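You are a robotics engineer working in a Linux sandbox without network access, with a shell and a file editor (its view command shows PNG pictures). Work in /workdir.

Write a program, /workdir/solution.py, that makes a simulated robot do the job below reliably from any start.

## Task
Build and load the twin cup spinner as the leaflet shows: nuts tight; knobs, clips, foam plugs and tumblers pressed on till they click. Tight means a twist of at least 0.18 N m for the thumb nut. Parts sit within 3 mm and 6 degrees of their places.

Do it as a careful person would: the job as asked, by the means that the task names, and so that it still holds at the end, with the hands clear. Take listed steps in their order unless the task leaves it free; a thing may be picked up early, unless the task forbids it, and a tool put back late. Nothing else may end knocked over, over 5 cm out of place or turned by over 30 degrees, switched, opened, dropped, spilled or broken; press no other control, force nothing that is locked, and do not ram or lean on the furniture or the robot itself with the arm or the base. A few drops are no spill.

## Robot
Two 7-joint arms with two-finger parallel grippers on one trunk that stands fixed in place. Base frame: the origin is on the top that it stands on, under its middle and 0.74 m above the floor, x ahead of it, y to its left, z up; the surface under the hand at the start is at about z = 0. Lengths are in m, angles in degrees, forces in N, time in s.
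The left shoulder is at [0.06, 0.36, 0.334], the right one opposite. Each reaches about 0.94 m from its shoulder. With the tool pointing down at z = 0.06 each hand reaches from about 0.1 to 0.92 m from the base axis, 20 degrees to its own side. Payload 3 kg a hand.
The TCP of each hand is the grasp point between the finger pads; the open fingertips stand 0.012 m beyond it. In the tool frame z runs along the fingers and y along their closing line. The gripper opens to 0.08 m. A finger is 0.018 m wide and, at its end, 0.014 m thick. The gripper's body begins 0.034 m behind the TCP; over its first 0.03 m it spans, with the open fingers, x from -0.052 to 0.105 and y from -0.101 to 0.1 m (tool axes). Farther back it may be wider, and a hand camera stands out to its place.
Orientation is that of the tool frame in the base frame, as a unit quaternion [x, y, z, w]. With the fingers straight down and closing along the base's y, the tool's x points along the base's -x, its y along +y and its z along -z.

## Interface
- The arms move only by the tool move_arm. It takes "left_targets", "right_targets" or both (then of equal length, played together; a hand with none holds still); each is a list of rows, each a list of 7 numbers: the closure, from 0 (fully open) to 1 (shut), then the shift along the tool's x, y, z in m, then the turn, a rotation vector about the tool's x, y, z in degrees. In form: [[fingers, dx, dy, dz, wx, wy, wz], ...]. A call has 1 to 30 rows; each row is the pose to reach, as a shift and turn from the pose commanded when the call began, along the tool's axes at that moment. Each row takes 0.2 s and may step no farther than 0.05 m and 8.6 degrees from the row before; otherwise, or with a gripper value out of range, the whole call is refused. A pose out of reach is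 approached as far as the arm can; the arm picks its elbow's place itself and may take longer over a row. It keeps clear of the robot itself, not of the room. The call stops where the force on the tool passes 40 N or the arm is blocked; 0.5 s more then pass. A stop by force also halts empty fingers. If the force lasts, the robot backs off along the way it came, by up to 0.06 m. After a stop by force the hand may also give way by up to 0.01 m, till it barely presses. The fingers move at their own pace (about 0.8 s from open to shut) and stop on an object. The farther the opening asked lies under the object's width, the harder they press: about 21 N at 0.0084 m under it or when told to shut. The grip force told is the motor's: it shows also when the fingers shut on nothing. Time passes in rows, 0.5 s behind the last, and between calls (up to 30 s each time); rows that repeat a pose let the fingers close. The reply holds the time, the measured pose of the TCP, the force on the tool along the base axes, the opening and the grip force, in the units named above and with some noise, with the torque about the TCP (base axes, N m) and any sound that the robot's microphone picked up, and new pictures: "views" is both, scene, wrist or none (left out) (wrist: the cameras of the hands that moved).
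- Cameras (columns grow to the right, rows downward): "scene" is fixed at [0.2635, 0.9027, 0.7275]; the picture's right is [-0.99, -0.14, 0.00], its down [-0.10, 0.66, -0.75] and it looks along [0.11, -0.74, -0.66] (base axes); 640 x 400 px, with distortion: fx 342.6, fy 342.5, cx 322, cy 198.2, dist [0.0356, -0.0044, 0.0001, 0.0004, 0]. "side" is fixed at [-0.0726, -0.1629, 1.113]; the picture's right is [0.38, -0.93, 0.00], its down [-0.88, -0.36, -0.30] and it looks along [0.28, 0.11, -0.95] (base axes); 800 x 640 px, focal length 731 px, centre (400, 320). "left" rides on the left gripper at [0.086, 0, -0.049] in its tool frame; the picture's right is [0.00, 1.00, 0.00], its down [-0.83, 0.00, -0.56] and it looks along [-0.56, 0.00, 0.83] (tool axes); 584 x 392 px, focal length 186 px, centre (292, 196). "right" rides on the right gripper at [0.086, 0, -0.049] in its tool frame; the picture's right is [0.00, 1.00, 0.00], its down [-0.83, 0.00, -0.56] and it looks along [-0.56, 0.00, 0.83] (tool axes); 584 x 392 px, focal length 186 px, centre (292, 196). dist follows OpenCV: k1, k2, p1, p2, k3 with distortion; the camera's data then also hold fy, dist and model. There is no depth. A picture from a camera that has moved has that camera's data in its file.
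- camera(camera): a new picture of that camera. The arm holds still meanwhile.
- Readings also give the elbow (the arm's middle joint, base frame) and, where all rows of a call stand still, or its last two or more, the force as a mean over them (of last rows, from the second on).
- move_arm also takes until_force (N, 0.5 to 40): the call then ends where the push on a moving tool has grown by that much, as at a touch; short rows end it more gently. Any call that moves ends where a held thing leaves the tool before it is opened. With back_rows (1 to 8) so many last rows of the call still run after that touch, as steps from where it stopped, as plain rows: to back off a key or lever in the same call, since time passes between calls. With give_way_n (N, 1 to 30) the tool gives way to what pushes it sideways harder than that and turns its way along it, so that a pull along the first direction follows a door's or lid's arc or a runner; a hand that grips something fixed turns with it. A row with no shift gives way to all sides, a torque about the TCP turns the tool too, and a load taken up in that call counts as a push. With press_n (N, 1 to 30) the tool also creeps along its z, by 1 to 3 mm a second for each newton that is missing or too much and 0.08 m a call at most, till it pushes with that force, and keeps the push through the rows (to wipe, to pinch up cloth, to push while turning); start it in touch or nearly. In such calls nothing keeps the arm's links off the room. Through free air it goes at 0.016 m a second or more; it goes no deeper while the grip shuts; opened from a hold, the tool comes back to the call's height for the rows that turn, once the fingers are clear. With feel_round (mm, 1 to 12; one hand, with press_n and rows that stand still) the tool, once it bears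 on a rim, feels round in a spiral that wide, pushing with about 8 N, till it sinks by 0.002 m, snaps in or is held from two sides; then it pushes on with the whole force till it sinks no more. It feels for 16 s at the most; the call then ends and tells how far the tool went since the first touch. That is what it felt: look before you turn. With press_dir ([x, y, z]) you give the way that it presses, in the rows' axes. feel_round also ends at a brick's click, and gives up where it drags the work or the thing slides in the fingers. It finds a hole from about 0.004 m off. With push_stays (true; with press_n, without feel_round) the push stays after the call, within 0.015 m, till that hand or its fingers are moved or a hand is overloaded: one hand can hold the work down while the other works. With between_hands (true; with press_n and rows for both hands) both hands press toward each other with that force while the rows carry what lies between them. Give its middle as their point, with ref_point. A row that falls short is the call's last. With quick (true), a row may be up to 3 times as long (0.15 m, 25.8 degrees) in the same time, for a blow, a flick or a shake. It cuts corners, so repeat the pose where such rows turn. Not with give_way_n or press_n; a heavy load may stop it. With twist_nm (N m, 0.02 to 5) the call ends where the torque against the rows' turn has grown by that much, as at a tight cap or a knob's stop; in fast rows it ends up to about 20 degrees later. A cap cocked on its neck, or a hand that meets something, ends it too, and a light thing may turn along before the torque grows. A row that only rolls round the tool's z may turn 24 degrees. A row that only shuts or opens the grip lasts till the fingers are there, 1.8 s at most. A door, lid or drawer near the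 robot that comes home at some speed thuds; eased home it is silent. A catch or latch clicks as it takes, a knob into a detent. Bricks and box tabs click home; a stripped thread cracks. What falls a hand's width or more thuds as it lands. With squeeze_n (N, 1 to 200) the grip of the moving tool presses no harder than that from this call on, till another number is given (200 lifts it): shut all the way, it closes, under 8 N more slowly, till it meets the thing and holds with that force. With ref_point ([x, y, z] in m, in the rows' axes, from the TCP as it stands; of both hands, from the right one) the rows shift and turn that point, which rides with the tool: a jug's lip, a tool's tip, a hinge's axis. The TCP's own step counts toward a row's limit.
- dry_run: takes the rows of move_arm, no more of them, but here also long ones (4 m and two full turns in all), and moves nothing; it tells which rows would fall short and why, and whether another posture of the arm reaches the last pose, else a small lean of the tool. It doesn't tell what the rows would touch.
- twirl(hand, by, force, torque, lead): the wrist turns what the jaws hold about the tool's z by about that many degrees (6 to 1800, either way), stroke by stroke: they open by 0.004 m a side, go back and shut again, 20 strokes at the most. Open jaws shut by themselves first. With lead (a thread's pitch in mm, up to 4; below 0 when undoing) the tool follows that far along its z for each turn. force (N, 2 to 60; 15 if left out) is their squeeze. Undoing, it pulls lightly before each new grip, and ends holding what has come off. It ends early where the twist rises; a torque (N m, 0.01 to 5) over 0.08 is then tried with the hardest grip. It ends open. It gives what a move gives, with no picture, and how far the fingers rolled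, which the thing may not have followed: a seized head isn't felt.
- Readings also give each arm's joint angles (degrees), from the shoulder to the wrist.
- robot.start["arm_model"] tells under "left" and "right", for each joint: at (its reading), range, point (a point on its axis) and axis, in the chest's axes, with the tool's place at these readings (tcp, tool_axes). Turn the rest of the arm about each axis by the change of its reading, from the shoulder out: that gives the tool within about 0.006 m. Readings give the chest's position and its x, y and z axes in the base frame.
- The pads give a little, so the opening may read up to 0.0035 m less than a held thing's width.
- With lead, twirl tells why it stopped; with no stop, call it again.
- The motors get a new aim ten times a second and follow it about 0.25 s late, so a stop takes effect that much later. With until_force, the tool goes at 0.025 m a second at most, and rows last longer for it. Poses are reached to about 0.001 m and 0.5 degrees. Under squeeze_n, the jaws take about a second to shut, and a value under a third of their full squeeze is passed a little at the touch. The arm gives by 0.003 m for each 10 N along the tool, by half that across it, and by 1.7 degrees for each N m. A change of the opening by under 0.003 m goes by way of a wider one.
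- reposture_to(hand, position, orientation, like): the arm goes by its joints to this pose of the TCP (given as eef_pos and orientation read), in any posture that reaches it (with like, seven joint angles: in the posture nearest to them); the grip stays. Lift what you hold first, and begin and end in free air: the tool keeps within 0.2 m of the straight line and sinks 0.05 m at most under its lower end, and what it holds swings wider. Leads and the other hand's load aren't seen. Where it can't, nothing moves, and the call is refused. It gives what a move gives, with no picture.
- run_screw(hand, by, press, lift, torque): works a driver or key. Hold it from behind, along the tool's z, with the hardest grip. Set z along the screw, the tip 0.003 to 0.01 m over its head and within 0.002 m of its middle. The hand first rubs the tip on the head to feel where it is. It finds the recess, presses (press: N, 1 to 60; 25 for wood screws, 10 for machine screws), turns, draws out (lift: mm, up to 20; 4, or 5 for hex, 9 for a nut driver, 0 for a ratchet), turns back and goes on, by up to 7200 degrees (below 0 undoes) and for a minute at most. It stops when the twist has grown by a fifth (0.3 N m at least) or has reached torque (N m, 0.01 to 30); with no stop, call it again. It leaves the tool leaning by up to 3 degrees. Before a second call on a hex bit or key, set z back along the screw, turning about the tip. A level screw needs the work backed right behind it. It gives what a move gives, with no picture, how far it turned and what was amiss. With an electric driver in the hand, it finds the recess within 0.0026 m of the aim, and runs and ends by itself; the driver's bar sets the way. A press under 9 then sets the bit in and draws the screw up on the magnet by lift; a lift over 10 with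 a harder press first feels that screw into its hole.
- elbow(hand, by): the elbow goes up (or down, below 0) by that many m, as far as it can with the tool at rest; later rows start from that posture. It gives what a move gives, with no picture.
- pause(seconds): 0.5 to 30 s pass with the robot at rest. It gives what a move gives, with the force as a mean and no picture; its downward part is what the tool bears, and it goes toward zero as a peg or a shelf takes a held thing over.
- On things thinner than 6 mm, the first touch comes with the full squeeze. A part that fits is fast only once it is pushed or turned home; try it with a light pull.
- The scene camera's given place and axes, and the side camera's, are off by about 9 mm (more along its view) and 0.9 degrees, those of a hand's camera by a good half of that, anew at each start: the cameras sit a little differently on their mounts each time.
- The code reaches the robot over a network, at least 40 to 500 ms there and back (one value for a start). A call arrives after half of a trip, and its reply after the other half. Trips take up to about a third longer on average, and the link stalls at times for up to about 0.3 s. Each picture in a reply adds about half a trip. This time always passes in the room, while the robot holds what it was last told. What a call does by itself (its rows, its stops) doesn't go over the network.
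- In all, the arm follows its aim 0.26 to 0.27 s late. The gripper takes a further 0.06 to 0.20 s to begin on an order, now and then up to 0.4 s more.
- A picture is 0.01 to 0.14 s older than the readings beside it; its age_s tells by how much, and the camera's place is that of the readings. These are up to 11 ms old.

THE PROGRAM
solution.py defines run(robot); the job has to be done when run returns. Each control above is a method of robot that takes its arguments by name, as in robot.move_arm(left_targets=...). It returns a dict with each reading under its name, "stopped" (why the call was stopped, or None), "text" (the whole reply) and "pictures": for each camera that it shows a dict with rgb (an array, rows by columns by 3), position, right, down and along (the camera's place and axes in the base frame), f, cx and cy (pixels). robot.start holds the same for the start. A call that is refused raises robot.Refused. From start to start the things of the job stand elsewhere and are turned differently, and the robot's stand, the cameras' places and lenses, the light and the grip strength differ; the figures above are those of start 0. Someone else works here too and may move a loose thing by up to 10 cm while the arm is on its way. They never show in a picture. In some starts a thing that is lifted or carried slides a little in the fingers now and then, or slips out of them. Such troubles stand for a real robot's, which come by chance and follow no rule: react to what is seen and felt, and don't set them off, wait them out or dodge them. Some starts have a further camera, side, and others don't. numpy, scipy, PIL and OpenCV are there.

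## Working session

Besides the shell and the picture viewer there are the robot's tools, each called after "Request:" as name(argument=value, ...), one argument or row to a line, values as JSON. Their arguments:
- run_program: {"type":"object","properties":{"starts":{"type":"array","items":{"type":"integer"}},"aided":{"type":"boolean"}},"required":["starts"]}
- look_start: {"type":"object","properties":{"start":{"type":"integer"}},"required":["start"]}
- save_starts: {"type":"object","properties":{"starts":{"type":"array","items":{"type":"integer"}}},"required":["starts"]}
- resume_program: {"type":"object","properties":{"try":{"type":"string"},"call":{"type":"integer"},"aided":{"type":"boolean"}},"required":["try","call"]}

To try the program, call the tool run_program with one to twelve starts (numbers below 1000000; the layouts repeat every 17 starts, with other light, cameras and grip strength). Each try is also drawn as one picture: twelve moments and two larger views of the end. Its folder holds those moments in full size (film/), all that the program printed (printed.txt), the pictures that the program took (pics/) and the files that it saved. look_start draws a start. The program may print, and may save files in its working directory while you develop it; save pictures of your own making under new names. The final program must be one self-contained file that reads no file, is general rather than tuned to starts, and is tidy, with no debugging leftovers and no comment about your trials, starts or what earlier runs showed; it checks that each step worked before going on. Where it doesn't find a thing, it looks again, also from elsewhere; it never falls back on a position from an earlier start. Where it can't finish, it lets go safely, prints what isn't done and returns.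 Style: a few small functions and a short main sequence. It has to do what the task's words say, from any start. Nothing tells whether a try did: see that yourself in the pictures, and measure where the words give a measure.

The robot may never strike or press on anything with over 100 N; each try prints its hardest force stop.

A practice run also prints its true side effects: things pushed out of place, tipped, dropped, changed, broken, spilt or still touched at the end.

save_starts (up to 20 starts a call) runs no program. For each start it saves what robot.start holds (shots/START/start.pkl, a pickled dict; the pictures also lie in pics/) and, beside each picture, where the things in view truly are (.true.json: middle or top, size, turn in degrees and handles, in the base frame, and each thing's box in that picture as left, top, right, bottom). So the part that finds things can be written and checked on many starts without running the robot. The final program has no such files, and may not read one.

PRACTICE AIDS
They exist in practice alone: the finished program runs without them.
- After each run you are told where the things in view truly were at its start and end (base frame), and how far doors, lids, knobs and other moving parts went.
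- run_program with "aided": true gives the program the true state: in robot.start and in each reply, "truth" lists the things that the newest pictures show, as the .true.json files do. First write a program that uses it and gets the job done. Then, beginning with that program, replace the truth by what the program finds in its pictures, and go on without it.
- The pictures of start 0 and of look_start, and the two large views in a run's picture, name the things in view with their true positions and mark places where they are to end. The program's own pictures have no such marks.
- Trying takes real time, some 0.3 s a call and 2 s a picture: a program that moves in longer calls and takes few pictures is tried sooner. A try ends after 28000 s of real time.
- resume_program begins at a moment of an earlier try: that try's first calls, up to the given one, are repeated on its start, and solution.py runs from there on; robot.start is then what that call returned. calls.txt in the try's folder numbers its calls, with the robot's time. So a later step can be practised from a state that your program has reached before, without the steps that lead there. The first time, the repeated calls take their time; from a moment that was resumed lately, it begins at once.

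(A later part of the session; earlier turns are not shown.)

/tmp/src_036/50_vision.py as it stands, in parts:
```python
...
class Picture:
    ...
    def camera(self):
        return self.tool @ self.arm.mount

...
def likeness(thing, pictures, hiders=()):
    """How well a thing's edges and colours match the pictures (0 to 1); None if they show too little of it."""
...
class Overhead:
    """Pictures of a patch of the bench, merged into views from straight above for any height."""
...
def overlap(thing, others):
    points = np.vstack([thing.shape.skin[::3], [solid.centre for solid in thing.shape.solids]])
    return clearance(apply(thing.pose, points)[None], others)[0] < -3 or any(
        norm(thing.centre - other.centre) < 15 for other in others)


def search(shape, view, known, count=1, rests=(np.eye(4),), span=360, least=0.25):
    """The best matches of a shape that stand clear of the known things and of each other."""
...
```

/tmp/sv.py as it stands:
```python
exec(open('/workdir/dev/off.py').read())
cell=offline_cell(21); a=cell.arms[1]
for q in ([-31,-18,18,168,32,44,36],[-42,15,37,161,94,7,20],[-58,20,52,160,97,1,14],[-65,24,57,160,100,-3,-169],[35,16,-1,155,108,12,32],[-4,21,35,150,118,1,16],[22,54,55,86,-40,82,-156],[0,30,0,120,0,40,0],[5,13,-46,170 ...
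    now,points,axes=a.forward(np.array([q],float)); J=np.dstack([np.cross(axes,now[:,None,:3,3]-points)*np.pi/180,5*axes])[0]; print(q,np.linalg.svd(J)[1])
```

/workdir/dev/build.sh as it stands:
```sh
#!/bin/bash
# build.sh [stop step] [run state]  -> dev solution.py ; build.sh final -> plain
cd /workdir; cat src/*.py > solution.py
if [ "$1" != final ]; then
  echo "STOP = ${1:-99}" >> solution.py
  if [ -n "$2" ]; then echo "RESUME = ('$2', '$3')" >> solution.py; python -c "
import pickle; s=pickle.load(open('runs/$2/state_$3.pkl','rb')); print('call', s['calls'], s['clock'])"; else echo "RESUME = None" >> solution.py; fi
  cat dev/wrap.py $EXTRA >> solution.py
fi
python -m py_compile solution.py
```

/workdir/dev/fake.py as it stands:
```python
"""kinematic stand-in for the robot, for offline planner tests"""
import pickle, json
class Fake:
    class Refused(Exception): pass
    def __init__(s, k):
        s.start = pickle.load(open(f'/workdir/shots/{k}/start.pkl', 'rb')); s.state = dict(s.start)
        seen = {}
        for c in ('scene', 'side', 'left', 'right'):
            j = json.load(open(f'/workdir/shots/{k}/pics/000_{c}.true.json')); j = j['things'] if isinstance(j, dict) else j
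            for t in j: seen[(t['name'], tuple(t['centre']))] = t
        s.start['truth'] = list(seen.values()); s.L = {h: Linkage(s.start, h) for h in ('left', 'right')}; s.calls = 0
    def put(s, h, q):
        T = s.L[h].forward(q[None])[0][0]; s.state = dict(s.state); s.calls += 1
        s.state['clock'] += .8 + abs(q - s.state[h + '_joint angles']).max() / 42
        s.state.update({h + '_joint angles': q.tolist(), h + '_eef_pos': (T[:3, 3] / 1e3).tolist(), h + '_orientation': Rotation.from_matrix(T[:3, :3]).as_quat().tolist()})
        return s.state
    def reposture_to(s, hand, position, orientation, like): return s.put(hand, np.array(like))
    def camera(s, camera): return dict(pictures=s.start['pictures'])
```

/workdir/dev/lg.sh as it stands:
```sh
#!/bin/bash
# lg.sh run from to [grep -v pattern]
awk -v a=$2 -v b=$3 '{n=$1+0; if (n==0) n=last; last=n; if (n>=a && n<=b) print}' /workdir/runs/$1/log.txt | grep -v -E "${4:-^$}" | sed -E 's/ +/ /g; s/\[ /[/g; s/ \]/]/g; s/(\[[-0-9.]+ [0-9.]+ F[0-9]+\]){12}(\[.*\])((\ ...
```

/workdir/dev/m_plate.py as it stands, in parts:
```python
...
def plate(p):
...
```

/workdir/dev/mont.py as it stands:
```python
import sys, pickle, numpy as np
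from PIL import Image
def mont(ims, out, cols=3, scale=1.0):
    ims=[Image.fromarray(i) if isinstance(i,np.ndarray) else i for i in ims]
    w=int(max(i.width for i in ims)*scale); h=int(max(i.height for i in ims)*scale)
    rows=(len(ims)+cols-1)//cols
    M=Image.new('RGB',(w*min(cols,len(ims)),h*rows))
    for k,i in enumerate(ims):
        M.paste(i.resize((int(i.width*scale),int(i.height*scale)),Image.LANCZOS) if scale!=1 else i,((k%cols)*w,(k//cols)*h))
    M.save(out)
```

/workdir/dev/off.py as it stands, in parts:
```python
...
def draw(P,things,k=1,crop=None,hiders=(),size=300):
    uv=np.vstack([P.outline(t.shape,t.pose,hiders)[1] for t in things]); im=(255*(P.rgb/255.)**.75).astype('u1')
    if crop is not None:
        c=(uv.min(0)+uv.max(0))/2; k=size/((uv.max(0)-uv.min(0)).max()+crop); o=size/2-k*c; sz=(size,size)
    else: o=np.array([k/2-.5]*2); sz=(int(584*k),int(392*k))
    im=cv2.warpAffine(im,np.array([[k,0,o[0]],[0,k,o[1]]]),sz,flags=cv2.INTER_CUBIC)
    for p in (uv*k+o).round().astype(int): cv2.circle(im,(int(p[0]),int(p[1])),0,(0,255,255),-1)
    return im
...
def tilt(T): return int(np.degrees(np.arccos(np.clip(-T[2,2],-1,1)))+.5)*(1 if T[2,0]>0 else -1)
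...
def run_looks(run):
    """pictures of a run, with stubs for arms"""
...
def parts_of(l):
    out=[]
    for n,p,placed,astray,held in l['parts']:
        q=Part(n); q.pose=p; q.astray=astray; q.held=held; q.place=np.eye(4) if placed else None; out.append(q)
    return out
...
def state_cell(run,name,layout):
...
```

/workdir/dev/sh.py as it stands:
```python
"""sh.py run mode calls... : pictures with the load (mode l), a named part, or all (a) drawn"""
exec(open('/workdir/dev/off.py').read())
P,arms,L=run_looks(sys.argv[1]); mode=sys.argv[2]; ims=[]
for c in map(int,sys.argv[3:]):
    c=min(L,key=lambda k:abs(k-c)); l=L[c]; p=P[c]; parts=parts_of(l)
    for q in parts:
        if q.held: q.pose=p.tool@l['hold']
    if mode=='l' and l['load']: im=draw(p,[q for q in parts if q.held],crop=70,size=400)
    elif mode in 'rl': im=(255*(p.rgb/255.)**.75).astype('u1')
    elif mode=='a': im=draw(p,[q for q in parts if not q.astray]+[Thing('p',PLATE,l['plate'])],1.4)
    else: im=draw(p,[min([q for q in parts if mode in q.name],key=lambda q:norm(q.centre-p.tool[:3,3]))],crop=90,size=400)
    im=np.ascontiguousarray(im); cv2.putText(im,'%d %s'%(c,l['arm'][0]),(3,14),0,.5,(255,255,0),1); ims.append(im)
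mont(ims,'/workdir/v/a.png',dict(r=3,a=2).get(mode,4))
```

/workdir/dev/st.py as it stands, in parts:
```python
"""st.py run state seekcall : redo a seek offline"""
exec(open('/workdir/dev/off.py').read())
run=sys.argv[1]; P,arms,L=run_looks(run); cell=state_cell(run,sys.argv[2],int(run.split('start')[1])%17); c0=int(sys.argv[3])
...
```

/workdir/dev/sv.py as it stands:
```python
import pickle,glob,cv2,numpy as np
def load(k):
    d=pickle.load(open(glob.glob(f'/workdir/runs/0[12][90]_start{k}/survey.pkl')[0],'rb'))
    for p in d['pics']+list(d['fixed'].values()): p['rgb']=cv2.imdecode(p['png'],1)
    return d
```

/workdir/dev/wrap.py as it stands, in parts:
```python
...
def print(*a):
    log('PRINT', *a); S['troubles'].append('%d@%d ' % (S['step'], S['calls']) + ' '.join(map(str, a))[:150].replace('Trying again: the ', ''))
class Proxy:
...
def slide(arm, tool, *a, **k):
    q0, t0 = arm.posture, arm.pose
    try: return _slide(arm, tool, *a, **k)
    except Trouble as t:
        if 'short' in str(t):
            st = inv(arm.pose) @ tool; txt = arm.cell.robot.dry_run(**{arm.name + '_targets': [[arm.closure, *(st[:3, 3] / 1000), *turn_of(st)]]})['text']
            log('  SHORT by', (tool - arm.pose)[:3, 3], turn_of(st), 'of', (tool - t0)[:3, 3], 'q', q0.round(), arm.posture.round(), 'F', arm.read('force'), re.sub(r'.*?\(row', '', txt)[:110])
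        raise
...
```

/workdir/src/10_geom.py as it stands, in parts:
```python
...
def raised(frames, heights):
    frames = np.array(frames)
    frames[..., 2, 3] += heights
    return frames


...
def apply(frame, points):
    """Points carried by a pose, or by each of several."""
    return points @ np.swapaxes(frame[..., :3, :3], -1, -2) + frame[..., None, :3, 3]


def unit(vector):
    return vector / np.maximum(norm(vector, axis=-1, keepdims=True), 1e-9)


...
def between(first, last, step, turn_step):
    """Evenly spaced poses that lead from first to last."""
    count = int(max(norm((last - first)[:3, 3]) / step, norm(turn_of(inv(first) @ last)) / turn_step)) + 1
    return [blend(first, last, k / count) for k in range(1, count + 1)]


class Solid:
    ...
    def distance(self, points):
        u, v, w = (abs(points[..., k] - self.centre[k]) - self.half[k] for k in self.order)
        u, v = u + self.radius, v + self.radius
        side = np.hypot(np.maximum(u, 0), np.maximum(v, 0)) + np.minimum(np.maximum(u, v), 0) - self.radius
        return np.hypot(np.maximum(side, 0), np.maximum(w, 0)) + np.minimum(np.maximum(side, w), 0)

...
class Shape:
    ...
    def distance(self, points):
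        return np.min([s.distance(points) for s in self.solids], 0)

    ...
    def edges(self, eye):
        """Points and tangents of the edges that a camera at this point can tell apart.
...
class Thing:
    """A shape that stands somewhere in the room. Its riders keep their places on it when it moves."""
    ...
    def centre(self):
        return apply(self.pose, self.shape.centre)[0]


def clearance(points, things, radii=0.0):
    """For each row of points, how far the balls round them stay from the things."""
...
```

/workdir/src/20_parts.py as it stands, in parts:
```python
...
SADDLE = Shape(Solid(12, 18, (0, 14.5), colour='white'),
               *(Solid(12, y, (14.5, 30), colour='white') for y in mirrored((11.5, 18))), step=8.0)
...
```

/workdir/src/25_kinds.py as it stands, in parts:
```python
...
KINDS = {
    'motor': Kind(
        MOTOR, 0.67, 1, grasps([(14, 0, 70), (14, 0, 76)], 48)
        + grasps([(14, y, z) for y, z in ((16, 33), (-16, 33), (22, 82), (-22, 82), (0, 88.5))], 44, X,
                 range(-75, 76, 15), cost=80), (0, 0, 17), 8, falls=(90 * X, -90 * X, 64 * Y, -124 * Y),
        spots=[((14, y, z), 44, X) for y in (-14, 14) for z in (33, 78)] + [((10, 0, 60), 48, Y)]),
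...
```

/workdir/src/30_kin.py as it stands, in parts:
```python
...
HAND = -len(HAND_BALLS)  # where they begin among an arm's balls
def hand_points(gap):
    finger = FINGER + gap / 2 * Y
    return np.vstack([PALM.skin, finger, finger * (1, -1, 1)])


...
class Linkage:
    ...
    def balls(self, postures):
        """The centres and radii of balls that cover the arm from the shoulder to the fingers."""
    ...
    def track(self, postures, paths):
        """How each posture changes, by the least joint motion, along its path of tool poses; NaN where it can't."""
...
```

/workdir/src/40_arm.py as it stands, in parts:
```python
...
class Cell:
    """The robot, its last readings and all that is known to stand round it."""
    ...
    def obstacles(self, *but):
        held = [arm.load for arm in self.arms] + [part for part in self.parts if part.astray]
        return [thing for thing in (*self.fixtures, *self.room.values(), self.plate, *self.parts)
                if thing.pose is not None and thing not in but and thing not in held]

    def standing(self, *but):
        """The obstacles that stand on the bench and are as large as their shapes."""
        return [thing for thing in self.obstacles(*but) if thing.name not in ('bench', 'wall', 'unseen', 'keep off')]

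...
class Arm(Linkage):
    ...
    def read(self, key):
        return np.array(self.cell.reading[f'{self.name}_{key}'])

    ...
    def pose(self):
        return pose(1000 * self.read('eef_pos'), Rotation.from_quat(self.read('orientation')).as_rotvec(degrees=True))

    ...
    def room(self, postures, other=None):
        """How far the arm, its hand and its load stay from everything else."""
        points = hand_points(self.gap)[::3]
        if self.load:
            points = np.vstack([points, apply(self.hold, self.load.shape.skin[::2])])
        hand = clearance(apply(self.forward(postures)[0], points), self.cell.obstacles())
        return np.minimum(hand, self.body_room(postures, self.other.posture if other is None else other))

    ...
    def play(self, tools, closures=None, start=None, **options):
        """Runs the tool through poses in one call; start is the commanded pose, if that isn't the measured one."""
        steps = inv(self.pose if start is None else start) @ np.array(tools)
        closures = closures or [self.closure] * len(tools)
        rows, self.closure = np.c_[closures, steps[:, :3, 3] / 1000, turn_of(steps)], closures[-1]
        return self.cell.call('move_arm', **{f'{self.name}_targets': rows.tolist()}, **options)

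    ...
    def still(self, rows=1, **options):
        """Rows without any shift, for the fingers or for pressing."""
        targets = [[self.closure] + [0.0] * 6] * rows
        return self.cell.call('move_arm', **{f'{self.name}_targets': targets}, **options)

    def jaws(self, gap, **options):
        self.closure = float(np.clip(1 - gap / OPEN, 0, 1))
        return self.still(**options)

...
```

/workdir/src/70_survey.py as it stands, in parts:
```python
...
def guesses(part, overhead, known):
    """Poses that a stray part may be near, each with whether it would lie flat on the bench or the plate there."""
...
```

Request:
resume_program(
  try="040_start74",
  call=101,
)

```text
start 74: the program ran to its end; ended at 222 s after 1 calls; force stops 2, the hardest at 40 N; side effects: pressed on wally- with the arm or base; picture: runs/045_start74/film.png
truly, at the start (base frame, m): spinner base plate middle [0.25, -0.381, 0.01], turned -98.0 degrees; support bridge middle [0.251, 0.046, 0.021], turned -100.0 degrees; spinner motor middle [0.121, -0.064, 0.048], turned -106.0 degrees; bearing saddle middle [0.41, 0.017, 0.015], turned -99.0 degrees; drip tray middle [0.209, -0.674, 0.008], turned -90.0 degrees; pink collar arm middle [0.359, -0.699, 0.027], turned -176.0 degrees; spinner motor middle [0.277, -0.059, 0.048], turned -93.0 degrees; bearing saddle middle [0.395, 0.08, 0.015], turned -95.0 degrees; drip tray middle [0.29, -0.67, 0.008], turned -90.0 degrees; green collar arm middle [0.417, -0.695, 0.027], turned 4.0 degrees; speed knob middle [0.423, -0.113, 0.009], turned -99.0 degrees; keeper clip middle [0.422, -0.169, 0.027], turned -89.0 degrees; pink foam plug middle [0.087, -0.695, 0.064], turned -88.0 degrees; black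 skinny tumbler middle [0.368, -0.918, 0.065], turned -93.0 degrees; speed knob middle [0.405, -0.026, 0.009], turned -79.0 degrees; keeper clip middle [0.481, -0.098, 0.027], turned -88.0 degrees
truly, at the end (base frame, m): spinner base plate middle [0.253, -0.384, 0.01], turned -98.0 degrees; support bridge middle [0.251, 0.046, 0.021], turned -100.0 degrees; spinner motor middle [0.121, -0.064, 0.048], turned -106.0 degrees; bearing saddle middle [0.41, 0.017, 0.015], turned -99.0 degrees; drip tray middle [0.209, -0.674, 0.008], turned -90.0 degrees; pink collar arm middle [0.359, -0.699, 0.027], turned -176.0 degrees; spinner motor middle [0.277, -0.059, 0.048], turned -93.0 degrees; bearing saddle middle [0.395, 0.08, 0.015], turned -95.0 degrees; drip tray middle [0.29, -0.67, 0.008], turned -90.0 degrees; green collar arm middle [0.417, -0.695, 0.027], turned 4.0 degrees; speed knob middle [0.423, -0.113, 0.009], turned -99.0 degrees; keeper clip middle [0.422, -0.169, 0.027], turned -89.0 degrees; pink foam plug middle [0.087, -0.695, 0.064], turned -88.0 degrees; black skinny tumbler middle [0.368, -0.918, 0.065], turned -93.0 degrees; speed knob middle [0.405, -0.026, 0.009], turned -79.0 degrees; keeper clip middle [0.481, -0.098, 0.027], turned -88.0 degrees
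219.9 None  0.0], [0.0, 0.0, 1.0]]
stops so far: 1, the hardest at 40 N [  8.  32.  33. 104. -15.  60.  66.] [540. -19. 164.] [-72. -25.  -2. 115.  -1.  85.   1.]
[[540.0, -19.0, 163.0], [585.0, 54.0, 198.0], [618.0, 130.0, 235.0], [637.0, 210.0, 273.0], [643.0, 288.0, 312.0], [636.0, 365.0, 351.0], [617.0, 437.0, 389.0], [586.0, 503.0, 427.0], [546.0, 560.0, 464.0]] [ 40.  19.  -7. -20. -25. -17.   4.  36.  40.]
221.5 stopped (left hand): the force on the tool passed its limit at 40 N (the readings are from after the stop); the commanded pose is now the measured one [-10.  15.  26. 107. -10.  65.  44.] [639. 220. 279.]
```

```bash
cd /workdir
cat > /tmp/x.py <<'E'

def run(robot):
    np.set_printoptions(precision=1, suppress=True)
    st = pickle.load(open('/workdir/runs/040_start74/state_00.pkl', 'rb'))
    proxy = Proxy(robot); proxy.start = {**st['start'], **robot.start}
    cell = Cell(proxy); S['cell'] = cell; arm = cell.arms[0]; P = builtins.print
    arm.closure = 1.0
    d = unit(np.array([57., -20, 0])); T0 = arm.pose
    def rep(tag, r): P(tag, '%.1f' % r['clock'], (arm.pose - T0)[:3, 3], 'F', arm.read('force'), 'gap %.1f' % arm.gap, (r['stopped'] or '')[:50])
    for lift, sign, step in ((5, 1, 10), (8, -1, 10), (5, 1, 5), (8, -1, 20), (11, 1, 10)):
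        A = arm.pose; P('--- lift', lift, 'step', step)
        up = raised(A, lift); end = pose(sign * 45 * d) @ up
        r = arm.play([up] + between(up, end, step, 5)); rep('dragged', r)
        r = arm.still(2); rep('still', r)
        arm.jaws(22); rep('open', cell.reading)
        B = arm.pose.copy(); B[2, 3] = T0[2, 3]; arm.slide(B); arm.jaws(0); rep('regrip', cell.reading)
        t = [t for t in robot.camera(camera='left')['truth'] if 'plate' in t['name']][0]; P('plate', t['centre'], t['yaw'])
        if arm.gap < 3: break
E
EXTRA=/tmp/x.py dev/build.sh
```

```text
(no output)
```

Request:
resume_program(
  try="040_start74",
  call=63,
  aided=true,
)

```text
start 74: the program ran to its end; ended at 179 s after 35 calls; force stops 0; side effects: twin base is still touched; picture: runs/046_start74/film.png
truly, at the start (base frame, m): spinner base plate middle [0.25, -0.381, 0.01], turned -98.0 degrees; support bridge middle [0.251, 0.046, 0.021], turned -100.0 degrees; spinner motor middle [0.121, -0.064, 0.048], turned -106.0 degrees; bearing saddle middle [0.41, 0.017, 0.015], turned -99.0 degrees; drip tray middle [0.209, -0.674, 0.008], turned -90.0 degrees; pink collar arm middle [0.359, -0.699, 0.027], turned -176.0 degrees; spinner motor middle [0.277, -0.059, 0.048], turned -93.0 degrees; bearing saddle middle [0.395, 0.08, 0.015], turned -95.0 degrees; drip tray middle [0.29, -0.67, 0.008], turned -90.0 degrees; green collar arm middle [0.417, -0.695, 0.027], turned 4.0 degrees; speed knob middle [0.423, -0.113, 0.009], turned -99.0 degrees; keeper clip middle [0.422, -0.169, 0.027], turned -89.0 degrees; pink foam plug middle [0.087, -0.695, 0.064], turned -88.0 degrees; black skinny tumbler middle [0.368, -0.918, 0.065], turned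 -93.0 degrees; speed knob middle [0.405, -0.026, 0.009], turned -79.0 degrees; keeper clip middle [0.481, -0.098, 0.027], turned -88.0 degrees
truly, at the end (base frame, m): spinner base plate middle [0.276, -0.393, 0.01], turned -96.0 degrees; support bridge middle [0.251, 0.046, 0.021], turned -100.0 degrees; spinner motor middle [0.121, -0.064, 0.048], turned -106.0 degrees; drip tray middle [0.209, -0.674, 0.008], turned -90.0 degrees; pink collar arm middle [0.359, -0.699, 0.027], turned -176.0 degrees; spinner motor middle [0.277, -0.059, 0.048], turned -93.0 degrees; drip tray middle [0.29, -0.67, 0.008], turned -90.0 degrees; green collar arm middle [0.417, -0.695, 0.027], turned 4.0 degrees; speed knob middle [0.423, -0.113, 0.009], turned -99.0 degrees; keeper clip middle [0.422, -0.169, 0.027], turned -89.0 degrees; pink foam plug middle [0.087, -0.695, 0.064], turned -88.0 degrees; black skinny tumbler middle [0.368, -0.918, 0.065], turned -93.0 degrees; speed knob middle [0.405, -0.026, 0.009], turned -79.0 degrees; keeper clip middle [0.481, -0.098, 0.027], turned -88.0 degrees; green foam plug middle [0.256, -0.795, 0.064], turned -95.0 degrees; white skinny tumbler middle [0.502, -0.711, 0.065], turned -71.0 degrees
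--- lift 5 step 10
dragged 141.1 [ 32.7 -14.1  -0.5] F [-12.1   7.5   2.7] gap 5.3 
still 142.2 [ 34.5 -14.6  -0.7] F [-10.    3.9  -5.6] gap 5.3 
open 143.7 [ 34.5 -14.7  -0.7] F [ 0.  -0.1  0.6] gap 22.3 
regrip 146.6 [ 35.  -14.4   0. ] F [-1.4  3.2  0. ] gap 5.5 
plate [0.283, -0.396, 0.01] -100.0
--- lift 8 step 10
dragged 148.7 [-7.   1.2  0.8] F [  4.1   0.3 -15. ] gap 5.5 
still 149.7 [-7.   1.2  0.8] F [  4.2  -0.5 -15.3] gap 5.5 
open 151.2 [-6.9  1.1  0.9] F [-0.3 -0.2  0.4] gap 22.4 
regrip 154.0 [-7.1  1.6 -0.3] F [ 1.  -1.8 -0.4] gap 5.3 
plate [0.243, -0.38, 0.01] -94.0
--- lift 5 step 5
dragged 157.0 [ 28.2 -13.2  -0.4] F [-10.6   2.5  -5.4] gap 5.3 
still 158.1 [ 28.2 -13.2  -0.4] F [-10.7   3.8  -5.8] gap 5.3 
open 159.8 [ 28.2 -13.1  -0.4] F [ 0.7 -0.1  0. ] gap 22.4 
regrip 162.7 [ 29.6 -12.5   0.2] F [ 0.9  0.6 -0.1] gap 5.5 
plate [0.277, -0.395, 0.01] -95.0
--- lift 8 step 20
dragged 164.6 [-12.5   4.2   0.7] F [  4.   -2.1 -15.7] gap 5.5 
still 165.6 [-12.5   4.2   0.7] F [  4.   -1.3 -13.2] gap 5.5 
open 167.1 [-12.6   4.1   0.7] F [ 0.  -0.3 -0.7] gap 22.4 
regrip 170.0 [-12.8   4.2   1. ] F [-0.8  2.4  0.2] gap 5.0 
plate [0.237, -0.378, 0.01] -90.0
--- lift 11 step 10
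dragged 172.1 [25.7 -8.1  1.9] F [ -2.1  -1.4 -19.1] gap 4.9 
still 173.1 [ 28.1 -10.8   5. ] F [ -1.    2.7 -20.8] gap 4.9 
open 175.6 [ 28.  -11.7   2.6] F [-0.6 -0.4 -0.6] gap 22.2 
regrip 178.6 [ 27.7 -11.3   0.2] F [ 1.6 -2.5 -0.7] gap 5.3 
plate [0.276, -0.393, 0.01] -96.0
```

```bash
cd /workdir; cat > /tmp/a.py <<'E'
exec(open('/workdir/dev/off.py').read())
for n,k in KINDS.items():
    out=[]
    for rest in k.rests:
        shape=k.shape
        points, tangents = shape.edges(apply(inv(rest), 3000 * Z)[0])
        up, tangents = rest[2, :3], tangents @ rest[:3, :3].T
        top = np.flatnonzero((abs(tangents[:, 2]) < 0.5) & (shape.distance(points + 2.5 * up) > 0.05))
        out.append((len(points),len(top)))
    print(n,out)
Q=np.array([l['q'] for f in glob.glob('/workdir/runs/040*/looks.pkl') for l in pickle.load(open(f,'rb'))])
print(np.percentile(Q,[0,1,50,99,100],axis=0).round())
E
OMP_NUM_THREADS=1 python /tmp/a.py; cat dev/st.py; cat dev/ed.py; W=170 dev/lg.sh 040_start81 160 215 'hold|  plate'; W=170 dev/lg.sh 040_start71 995 1020 '  plate'
```

```text
motor [(249, 149), (342, 132), (319, 132), (232, 78), (226, 52)]
bridge [(344, 164), (320, 137), (212, 114)]
nut [(68, 34), (128, 32), (62, 30), (112, 56)]
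knob [(56, 28), (70, 24), (56, 28)]
saddle [(152, 62), (144, 58), (120, 38), (117, 45)]
tray [(105, 105), (8, 8), (0, 0)]
clip [(142, 52), (162, 60), (159, 65), (191, 53)]
green arm [(194, 122), (170, 117)]
pink arm [(194, 122), (170, 117)]
green plug [(36, 36), (118, 74), (36, 36)]
pink plug [(36, 36), (118, 74), (36, 36)]
white tumbler [(41, 41), (127, 78), (41, 41)]
black tumbler [(41, 41), (127, 78), (41, 41)]
[[-124.  -81. -121.   39. -155.  -29. -192.]
 [-108.  -69.  -99.   57. -138.   -8. -191.]
 [  26.   23.   10.  136.   -5.   54.  -12.]
 [ 109.   75.   98.  163.   88.  113.   96.]
 [ 122.   81.  128.  169.  162.  126.  109.]]
"""st.py run state seekcall : redo a seek offline"""
exec(open('/workdir/dev/off.py').read())
run=sys.argv[1]; P,arms,L=run_looks(run); cell=state_cell(run,sys.argv[2],int(run.split('start')[1])%17); c0=int(sys.argv[3])
cs=[c for c in L if c>c0][:4]; l=L[cs[0]]; cell.plate.riders=[]; cell.plate.pose=l['plate']; cell.parts=parts_of(l)
part=[p for p in cell.parts if p.astray][0]; centre=part.centre; t0=time.time()
ov=Overhead([P[c] for c in cs],centre[:2]-280,centre[:2]+280,3)
s,pl=find_stray(cell,part,ov); print(run,part.name,'%.2f of %.2f'%(s,part.kind.likeness),'time %.0f'%(time.time()-t0))
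if pl is not None:
    part.pose=pl; rel=inv(cell.plate.pose)@pl; print('  centre',part.centre,'on plate',rel[:3,3],turn_of(rel),[(shortfall(part,cell.plate.pose@p,cell.plate.pose[:3,:3]@part.kind.entry)) for n,p in leaflet_steps() if n==part.name])
    mont([draw(P[c],[part],crop=70,size=300) for c in cs],sys.argv[4] if len(sys.argv)>4 else '/workdir/v/a.png',4)

def sub(f, a, b, n=1):
    f = '/workdir/' + (f if '/' in f else __import__('glob').glob('/workdir/src/%s*' % f)[0][9:]); s = open(f).read()
    assert s.count(a) >= 1, (f, a)
    open(f, 'w').write(s.replace(a, b) if n == 0 else s.replace(a, b, n))
def block(f, start, end, new):
    f = '/workdir/' + (f if '/' in f else __import__('glob').glob('/workdir/src/%s*' % f)[0][9:]); s = open(f).read()
    i = s.index(start); j = s.index(end, i) if end else len(s)
    open(f, 'w').write(s[:i] + new + s[j:])
160 288 seated True motor [-0.9 -0.9 -0.7/-0.6] [1. 1.] 0.71 true[-0.5 -1.0 0.0]
160 288 == step 3 install bridge cpu 58
160 288 take bridge right cost 4 tilt 45 gap 62 width 46 at [0. 60. 22.]
168 305 spot bridge [0.0 0.3 0.0/0.1] like 0.71 fit [0.1 0.6 -0.6/0.1] true[-0.2 -0.4 0.0]
170 308 spot bridge [-0.0 -0.2 0.0/0.0] like 0.69 fit [-0.0 -0.3 -0.5/0.1] true[-0.2 -0.2 0.0]
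174 311 ~ move_arm stopped in row 4 (right hand): the held thing left the tool; the commanded pose is now the measured one
174 314 PRINT Trying again: the right arm stopped: stopped in row 4 (right hand): the held thing left the tool; the commanded pose is now the measured one
175 315 seek bridge [301.4 -0.9 99.6]
183 323 stray 0.62 (array([287.6, -35.3, 12.]), array([69. , 69.5, -69.]))
183 323 found [287.6 -35.3 12.] [69. 69.5 -69.] true[0.4 -0.7 -0.0]
183 323 take bridge left cost 19 tilt 45 gap 62 width 46 at [-7.5 60. 22.5]
189 365 spot bridge [-0.3 -0.7 0.0/0.1] like 0.68 fit [-0.6 -1.3 -0.3/0.2] true[0.7 -0.0 0.0]
191 370 spot bridge [-0.1 -0.2 0.0/-0.1] like 0.75 fit [-0.2 -0.5 -0.4/-0.1] true[0.8 0.2 0.0]
195 376 taken gap 45.6 grip 42.4 F [-1.4 0.4 -2.4] slid [-0. 0. 0.6]
195 376 set_down bridge left cost 29 tilt -26 gap 53 width 46 at [-7.5 60. 22.5] [270. -60. 0.]
203 392 push 3 left 5.6 side [-0.6 -0.9 0.] F [-0. 1. 0.2] T [-2. -7. -1.] 
206 396 take bridge right cost 4 tilt 30 gap 62 width 46 at [0. 60. 22.]
212 407 spot bridge [4.4 -0.3 0.0/-0.5] like 0.64 fit [4.4 -0.3 -0.3/-0.5] true[0.4 -0.1 0.0]
214 412 spot bridge [0.0 0.1 0.0/0.1] like 0.72 fit [0.0 0.2 -0.7/0.1] true[0.3 -0.2 0.0]
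996 2075 spot white tumbler [-0.1 0.4 0.0/0.5] like 0.63 fit [-0.1 0.8 -1.0/1.0] 
1000 2081 taken gap 53.3 grip 37.5 F [0.4 0. -2.8] slid [0.9 0. -0.2]
1000 2081 mount white tumbler right cost 19 tilt -33 gap 60 width 53 at [0. 0. 102.]
1002 2084 hold 31 0.61 gap 53.3 
1003 2084 ~ move_arm stopped in row 3 (right hand): the force on the tool changed by as much as was asked; the commanded pose now l
1003 2089 PRINT Trying again: the right hand met something
1005 2091 mount white tumbler right cost 84 tilt -33 gap 61 width 54 at [-0. 0. 101.1]
1007 2092 hold 31 0.68 gap 53.3 
1008 2092 ~ move_arm stopped in row 3 (right hand): the force on the tool changed by as much as was asked; the commanded pose now l
1008 2097 PRINT Trying again: the right hand met something
1010 2100 set_down white tumbler right cost 5 tilt 75 gap 61 width 54 at [-0. 0. 101.1] [390. -480. 0.]
1012 2104 hold 31 0.65 gap 53.3 
1014 2110 hold 31 0.53 gap 53.2 
1016 2112 hold 31 0.53 gap 53.2 
1018 2120 push 3 left 5.0 side [0.1 0.4 0.] F [0.3 0.4 -0.2] T [4. 1. 2.] 
```

```bash
cd /workdir; python dev/sh.py 040_start71 a 1002 1007; cat > /tmp/a.py <<'E'
exec(open('/workdir/dev/off.py').read())
P,arms,L=run_looks('040_start71'); cell=state_cell('040_start71','19',3)
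for c in (1002,1007):
    l=L[c]; cell.parts=parts_of(l); arm=cell.arms[1]; load=[p for p in cell.parts if p.held][0]; arm.load=load; arm.hold=l['hold']
    print(c,l['q'],l['tool'][:3,3],tilt(l['tool']))
    for dz in (0,25,50,75,100):
        T=raised(l['tool'],-dz); pts=apply(T,np.vstack([hand_points(53),apply(arm.hold,load.shape.skin)]))
        q=arm.track(l['q'][None],T[None,None])[0,-1]; b,r=arm.balls(q[None])
        print(dz,[(t.name,int(d)) for t in cell.obstacles() for d in [clearance(pts[None],[t])[0]] if d<40],[(t.name,int(d)) for t in cell.obstacles() for d in [clearance(b[:,4:HAND],[t],r[4:HAND])[0]] if d<40])
E
OMP_NUM_THREADS=1 python /tmp/a.py
```

```text
1002 [   0.7    4.6  -20.7  141.3    8.9   67.4 -108.1] [ 399.  -462.3  151.7] -33
0 [('green plug', 35)] []
25 [('green plug', 12)] []
50 [('green plug', 7)] []
75 [('rack', 27), ('tray', 27), ('green plug', 7)] []
100 [('bench', 19), ('leaflet', 36), ('rack', 5), ('plate', 15), ('tray', 3), ('green plug', 7)] []
1007 [   0.7    4.1  -19.7  141.9    8.7   66.9 -107.2] [ 399.4 -456.1  151.4] -33
0 [('green plug', 34)] []
25 [('green plug', 11)] []
50 [('green plug', 6)] []
75 [('rack', 29), ('plate', 39), ('tray', 26), ('green plug', 6)] []
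100 [('bench', 19), ('leaflet', 31), ('rack', 11), ('plate', 14), ('tray', 3), ('green plug', 6)] []
```

View /workdir/v/a.png

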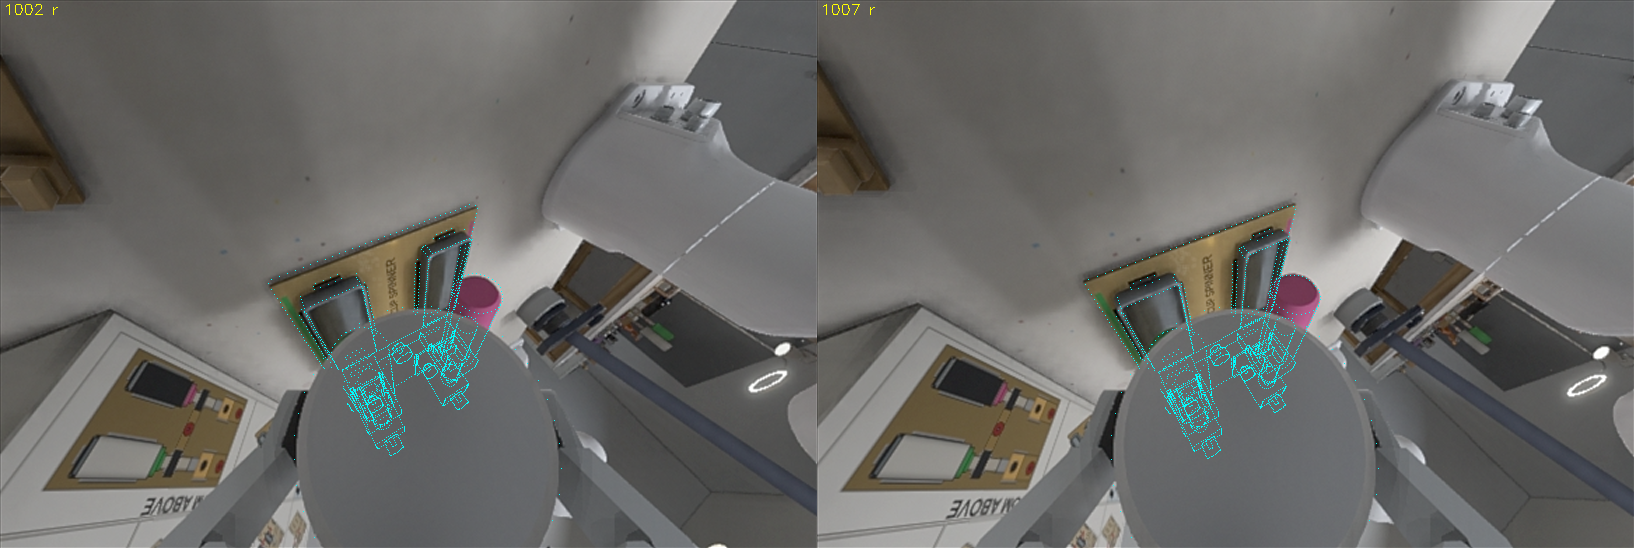

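```bash
cd /workdir; W=150 dev/lg.sh 040_start71 930 1050 '  plate|spot'; python dev/sh.py 040_start71 r 999 1002 1007 1012 1016 1029
```

```text
939 1962 taken gap 45.2 grip 37.9 F [1.3 -0.1 -1.1] slid [1.3 0. 1.2]
939 1962 mount green plug right cost 13 tilt -52 gap 53 width 46 at [0. 0. 112.]
941 1965 hold 86 0.91 gap 45.2 
943 1970 hold 86 0.76 gap 45.2 
945 1973 hold 86 0.83 gap 45.2 
951 1984 ~ move_arm heard: snap None
952 1991 push 4 left 1.3 side [0. 0.4 0.1] F [2.6 0.2 0.] T [-3. -2. -10.] CLICK
953 1993 push 12 left 1.2 side [0. 0.2 -0.8] F [11.9 0.9 -0.7] T [3. -9. -3.] 
958 1999 mounted
959 1999 seated True green plug [0.0 1.4 0.7/-0.2] [1.4 0.7] 0.8 
959 1999 == step 18 install pink plug cpu 203
959 1999 take pink plug right cost 5 tilt -30 gap 62 width 46 at [0. 0. 112.]
968 2017 taken gap 45.3 grip 37.8 F [0.6 -0.7 0.] slid [-0.7 0. -1.1]
968 2017 mount pink plug right cost 114 tilt 61 gap 53 width 46 at [0. 0. 112.]
971 2026 hold 66 0.84 gap 45.3 true[0.1 -0.3 -0.2]
973 2030 hold 66 0.80 gap 45.3 true[-0.5 -0.6 -0.8]
975 2033 hold 66 0.84 gap 45.3 true[-0.1 -0.6 -0.3]
983 2046 ~ move_arm heard: snap None
984 2054 push 4 left 0.3 side [0. -0.3 -0.2] F [4.6 0.6 0.3] T [-3. 9. -7.] CLICK
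985 2056 push 12 left 0.2 side [0. -0. -0.6] F [11.8 -0.5 0.2] T [-4. 3. 5.] 
990 2062 mounted
991 2062 seated True pink plug [0.1 -2.0 1.2/0.0] [2.3 0.1] 0.65 true[-0.2 -1.5 0.0]
991 2062 == step 19 install white tumbler cpu 210
991 2062 take white tumbler right cost 5 tilt 75 gap 69 width 53 at [0. 0. 102.]
1000 2081 taken gap 53.3 grip 37.5 F [0.4 0. -2.8] slid [0.9 0. -0.2]
1000 2081 mount white tumbler right cost 19 tilt -33 gap 60 width 53 at [0. 0. 102.]
1002 2084 hold 31 0.61 gap 53.3 
1003 2084 ~ move_arm stopped in row 3 (right hand): the force on the tool changed by as much as was asked; the commanded pose now l
1003 2089 PRINT Trying again: the right hand met something
1005 2091 mount white tumbler right cost 84 tilt -33 gap 61 width 54 at [-0. 0. 101.1]
1007 2092 hold 31 0.68 gap 53.3 
1008 2092 ~ move_arm stopped in row 3 (right hand): the force on the tool changed by as much as was asked; the commanded pose now l
1008 2097 PRINT Trying again: the right hand met something
1010 2100 set_down white tumbler right cost 5 tilt 75 gap 61 width 54 at [-0. 0. 101.1] [390. -480. 0.]
1012 2104 hold 31 0.65 gap 53.3 
1014 2110 hold 31 0.53 gap 53.2 
1016 2112 hold 31 0.53 gap 53.2 
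1018 2120 push 3 left 5.0 side [0.1 0.4 0.] F [0.3 0.4 -0.2] T [4. 1. 2.] 
1021 2124 take white tumbler right cost 14 tilt -60 gap 69 width 53 at [0. 0. 116.]
1030 2142 taken gap 53.6 grip 38.3 F [-0.4 -0.5 -1.3] slid [-0.1 0. 0.2]
1030 2142 mount white tumbler right cost 37 tilt 33 gap 60 width 53 at [0. 0. 116.]
1033 2147 hold 53 0.66 gap 53.6 
1035 2151 hold 53 0.61 gap 53.6 
1037 2154 hold 53 0.60 gap 53.6 
1044 2176 ~ move_arm heard: snap None
1045 2181 push 4 left 0.8 side [-0. -0.3 0.7] F [4.5 -1.3 0.5] T [2. -11. 13.] CLICK
1046 2183 push 12 left 0.7 side [0. 0.3 0.2] F [12.1 0.4 0.1] T [-2. -6. 12.] 
```

View /workdir/v/a.png

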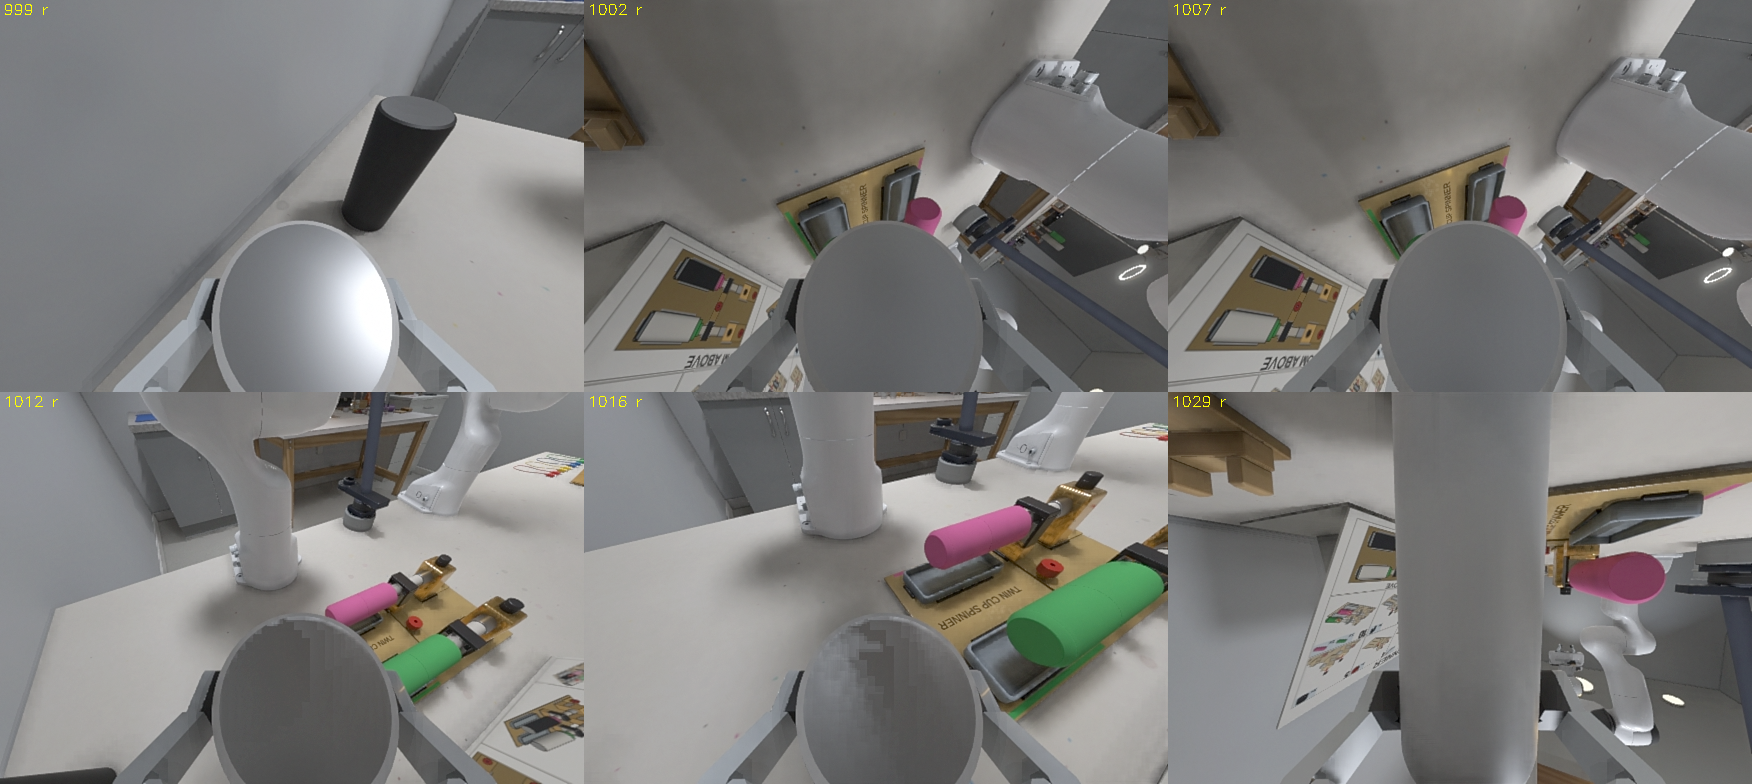

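```bash
cd /workdir; W=150 dev/lg.sh 040_start71 985 1050 | grep "plate"; for r in runs/040_start*; do grep -a "  plate" $r/log.txt | sed 's/.*\] \?\([0-9]\+ [0-9]\+   plate\)/\1/' | python -c "
import sys,re
n=0;out=[]
for l in sys.stdin:
    m=re.search(r'(\d+) \d+   plate \[(\S+) (\S+) \S+/(\S+)\] fit .* found (\S+) true\[(\S+) (\S+)',l)
    if m:
        n+=1; c,dx,dy,da,f,tx,ty=map(float,m.groups())
        if (tx*tx+ty*ty)**.5>1.8: out.append('%d:(%.1f %.1f) f%.2f t(%.1f %.1f)'%(c,dx,dy,f,tx,ty))
print('$r'[-2:],n,out)"; done
```

```text
991 2062 plate [-0.1 -0.1 0.0/0.0] fit [-0.1 -0.1 -0.9/0.0] found 0.74 true[-0.8 -0.2 0.0]
1002 2084 plate [-0.4 4.9 0.0/0.1] fit [-0.4 4.9 -0.6/0.1] found 0.70 true[-0.4 -5.1 0.0]
1007 2092 plate [0.1 -0.3 0.0/-0.0] fit [0.3 -0.5 -0.6/-0.0] found 0.73 true[-0.5 -4.9 0.0]
1033 2147 plate [0.1 -0.2 0.0/0.2] fit [0.2 -0.3 0.1/0.3] found 0.66 true[-0.6 -4.7 0.0]
1035 2151 plate [-0.4 -3.5 0.0/0.2] fit [-0.4 -3.5 0.2/0.2] found 0.57 true[-0.2 -1.2 0.0]
1037 2154 plate [-0.1 -0.2 0.0/-0.2] fit [-0.3 -0.3 -0.4/-0.5] found 0.54 true[-0.1 -1.0 0.0]
68 60 ['263:(2.2 -0.9) f0.63 t(-2.1 1.1)', '265:(-0.1 0.2) f0.62 t(-2.0 0.9)', '267:(0.1 0.2) f0.59 t(-2.0 0.7)']
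69 0 []
70 0 []
71 96 ['1002:(-0.4 4.9) f0.70 t(-0.4 -5.1)', '1007:(0.1 -0.3) f0.73 t(-0.5 -4.9)', '1033:(0.1 -0.2) f0.66 t(-0.6 -4.7)']
73 58 []
74 44 []
77 96 []
79 98 ['1050:(1.7 -1.1) f0.57 t(-2.7 1.7)', '1052:(-0.7 0.2) f0.68 t(-2.0 1.5)']
80 104 []
81 99 []
82 66 []
84 56 []
```

```bash
cd /workdir; cat > /tmp/a.py <<'E'
exec(open('/workdir/dev/off.py').read())
run='040_start68'; P,arms,L=run_looks(run); cell=state_cell(run,'10',0)
TRUE=L[1094]['parts']; tp=[p[1] for p in TRUE if p[0]=='saddle' and not p[2]][0]
ims=[]
for c0 in (920,975,1000,1079):
    cs=[c for c in L if c>c0][:4]; l=L[cs[0]]; cell.plate.riders=[]; cell.plate.pose=l['plate']; cell.parts=parts_of(l)
    part=[p for p in cell.parts if p.astray][0]; centre=part.centre; t0=time.time()
    ov=Overhead([P[c] for c in cs],centre[:2]-280,centre[:2]+280,3); known=cell.standing(cell.room['rack'])
    t=Thing('saddle',SADDLE,tp); print(c0,'true like %.2f'%likeness(t,ov.pictures,known),'overlap',overlap(Thing('s',SADDLE,raised(tp,4)),known))
    G=list(guesses(part,ov,known)); print('  nearest guess',sorted((round(norm(apply(p,SADDLE.centre)[0]-t.centre),1),f) for p,f in G)[:3],len(G))
    if c0 in(920,975): ims+=[draw(P[c],[t],crop=70,size=300,hiders=known) for c in cs]
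mont(ims,'/workdir/v/a.png',4)
E
OMP_NUM_THREADS=1 python /tmp/a.py
```

```text
920 true like 0.34 overlap False
  nearest guess [(np.float64(22.2), True), (np.float64(22.8), True), (np.float64(25.7), True)] 25
975 true like 0.34 overlap False
  nearest guess [(np.float64(12.8), False), (np.float64(12.9), False), (np.float64(13.1), False)] 45
1000 true like 0.45 overlap False
  nearest guess [(np.float64(13.0), False), (np.float64(14.8), False), (np.float64(19.7), False)] 32
1079 true like 0.40 overlap False
  nearest guess [(np.float64(3.0), True), (np.float64(3.5), True), (np.float64(5.7), False)] 45
```

View /workdir/v/a.png

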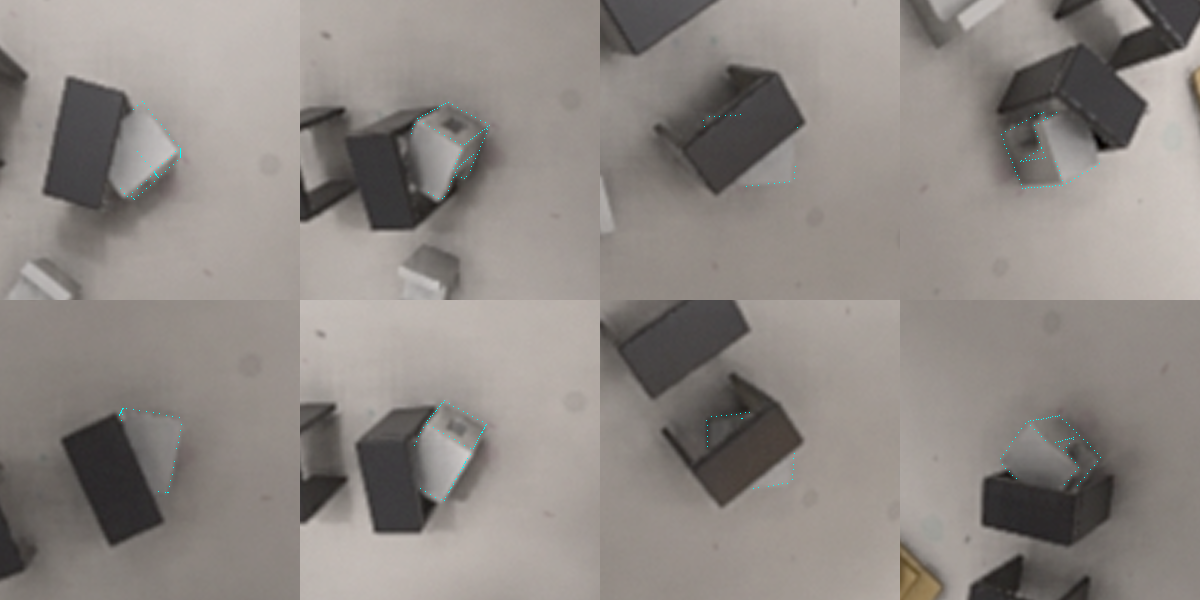

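```bash
cd /workdir; cat > /tmp/x.py <<'E'

def run(robot):
    np.set_printoptions(precision=1, suppress=True)
    st = pickle.load(open('/workdir/runs/040_start74/state_00.pkl', 'rb'))
    proxy = Proxy(robot); proxy.start = {**st['start'], **robot.start}
    cell = Cell(proxy); S['cell'] = cell; arm = cell.arms[0]; P = builtins.print
    arm.closure = 1.0
    d = unit(np.array([57., -20, 0])); T0 = arm.pose
    def rep(tag, r): P(tag, '%.1f' % r['clock'], (arm.pose - T0)[:3, 3], 'F', arm.read('force'), 'gap %.1f' % arm.gap, (r['stopped'] or '')[:50])
    for lift, sign, step in ((10, 1, 8), (10, -1, 8), (13, 1, 8), (13, -1, 5)):
        A = arm.pose; P('--- lift', lift, 'step', step, 'goal', (A - T0)[:3, 3] + sign * 45 * d)
        end = pose(sign * 45 * d) @ A
        for _ in range(2):
            here = arm.pose; goal = raised(end, (here - end)[2, 3])
            r = arm.play([here] * 4 + between(here, goal, step, 5), press_n=lift, press_dir=(Z @ here[:3, :3]).tolist()); rep('dragged', r)
        arm.jaws(22)
        B = arm.pose.copy(); B[2, 3] = T0[2, 3]; arm.slide(B); arm.jaws(0)
        t = [t for t in robot.camera(camera='left')['truth'] if 'plate' in t['name']][0]; P('plate', t['centre'], t['yaw'])
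        if arm.gap < 3: break
E
EXTRA=/tmp/x.py dev/build.sh
```

```text
(no output)
```

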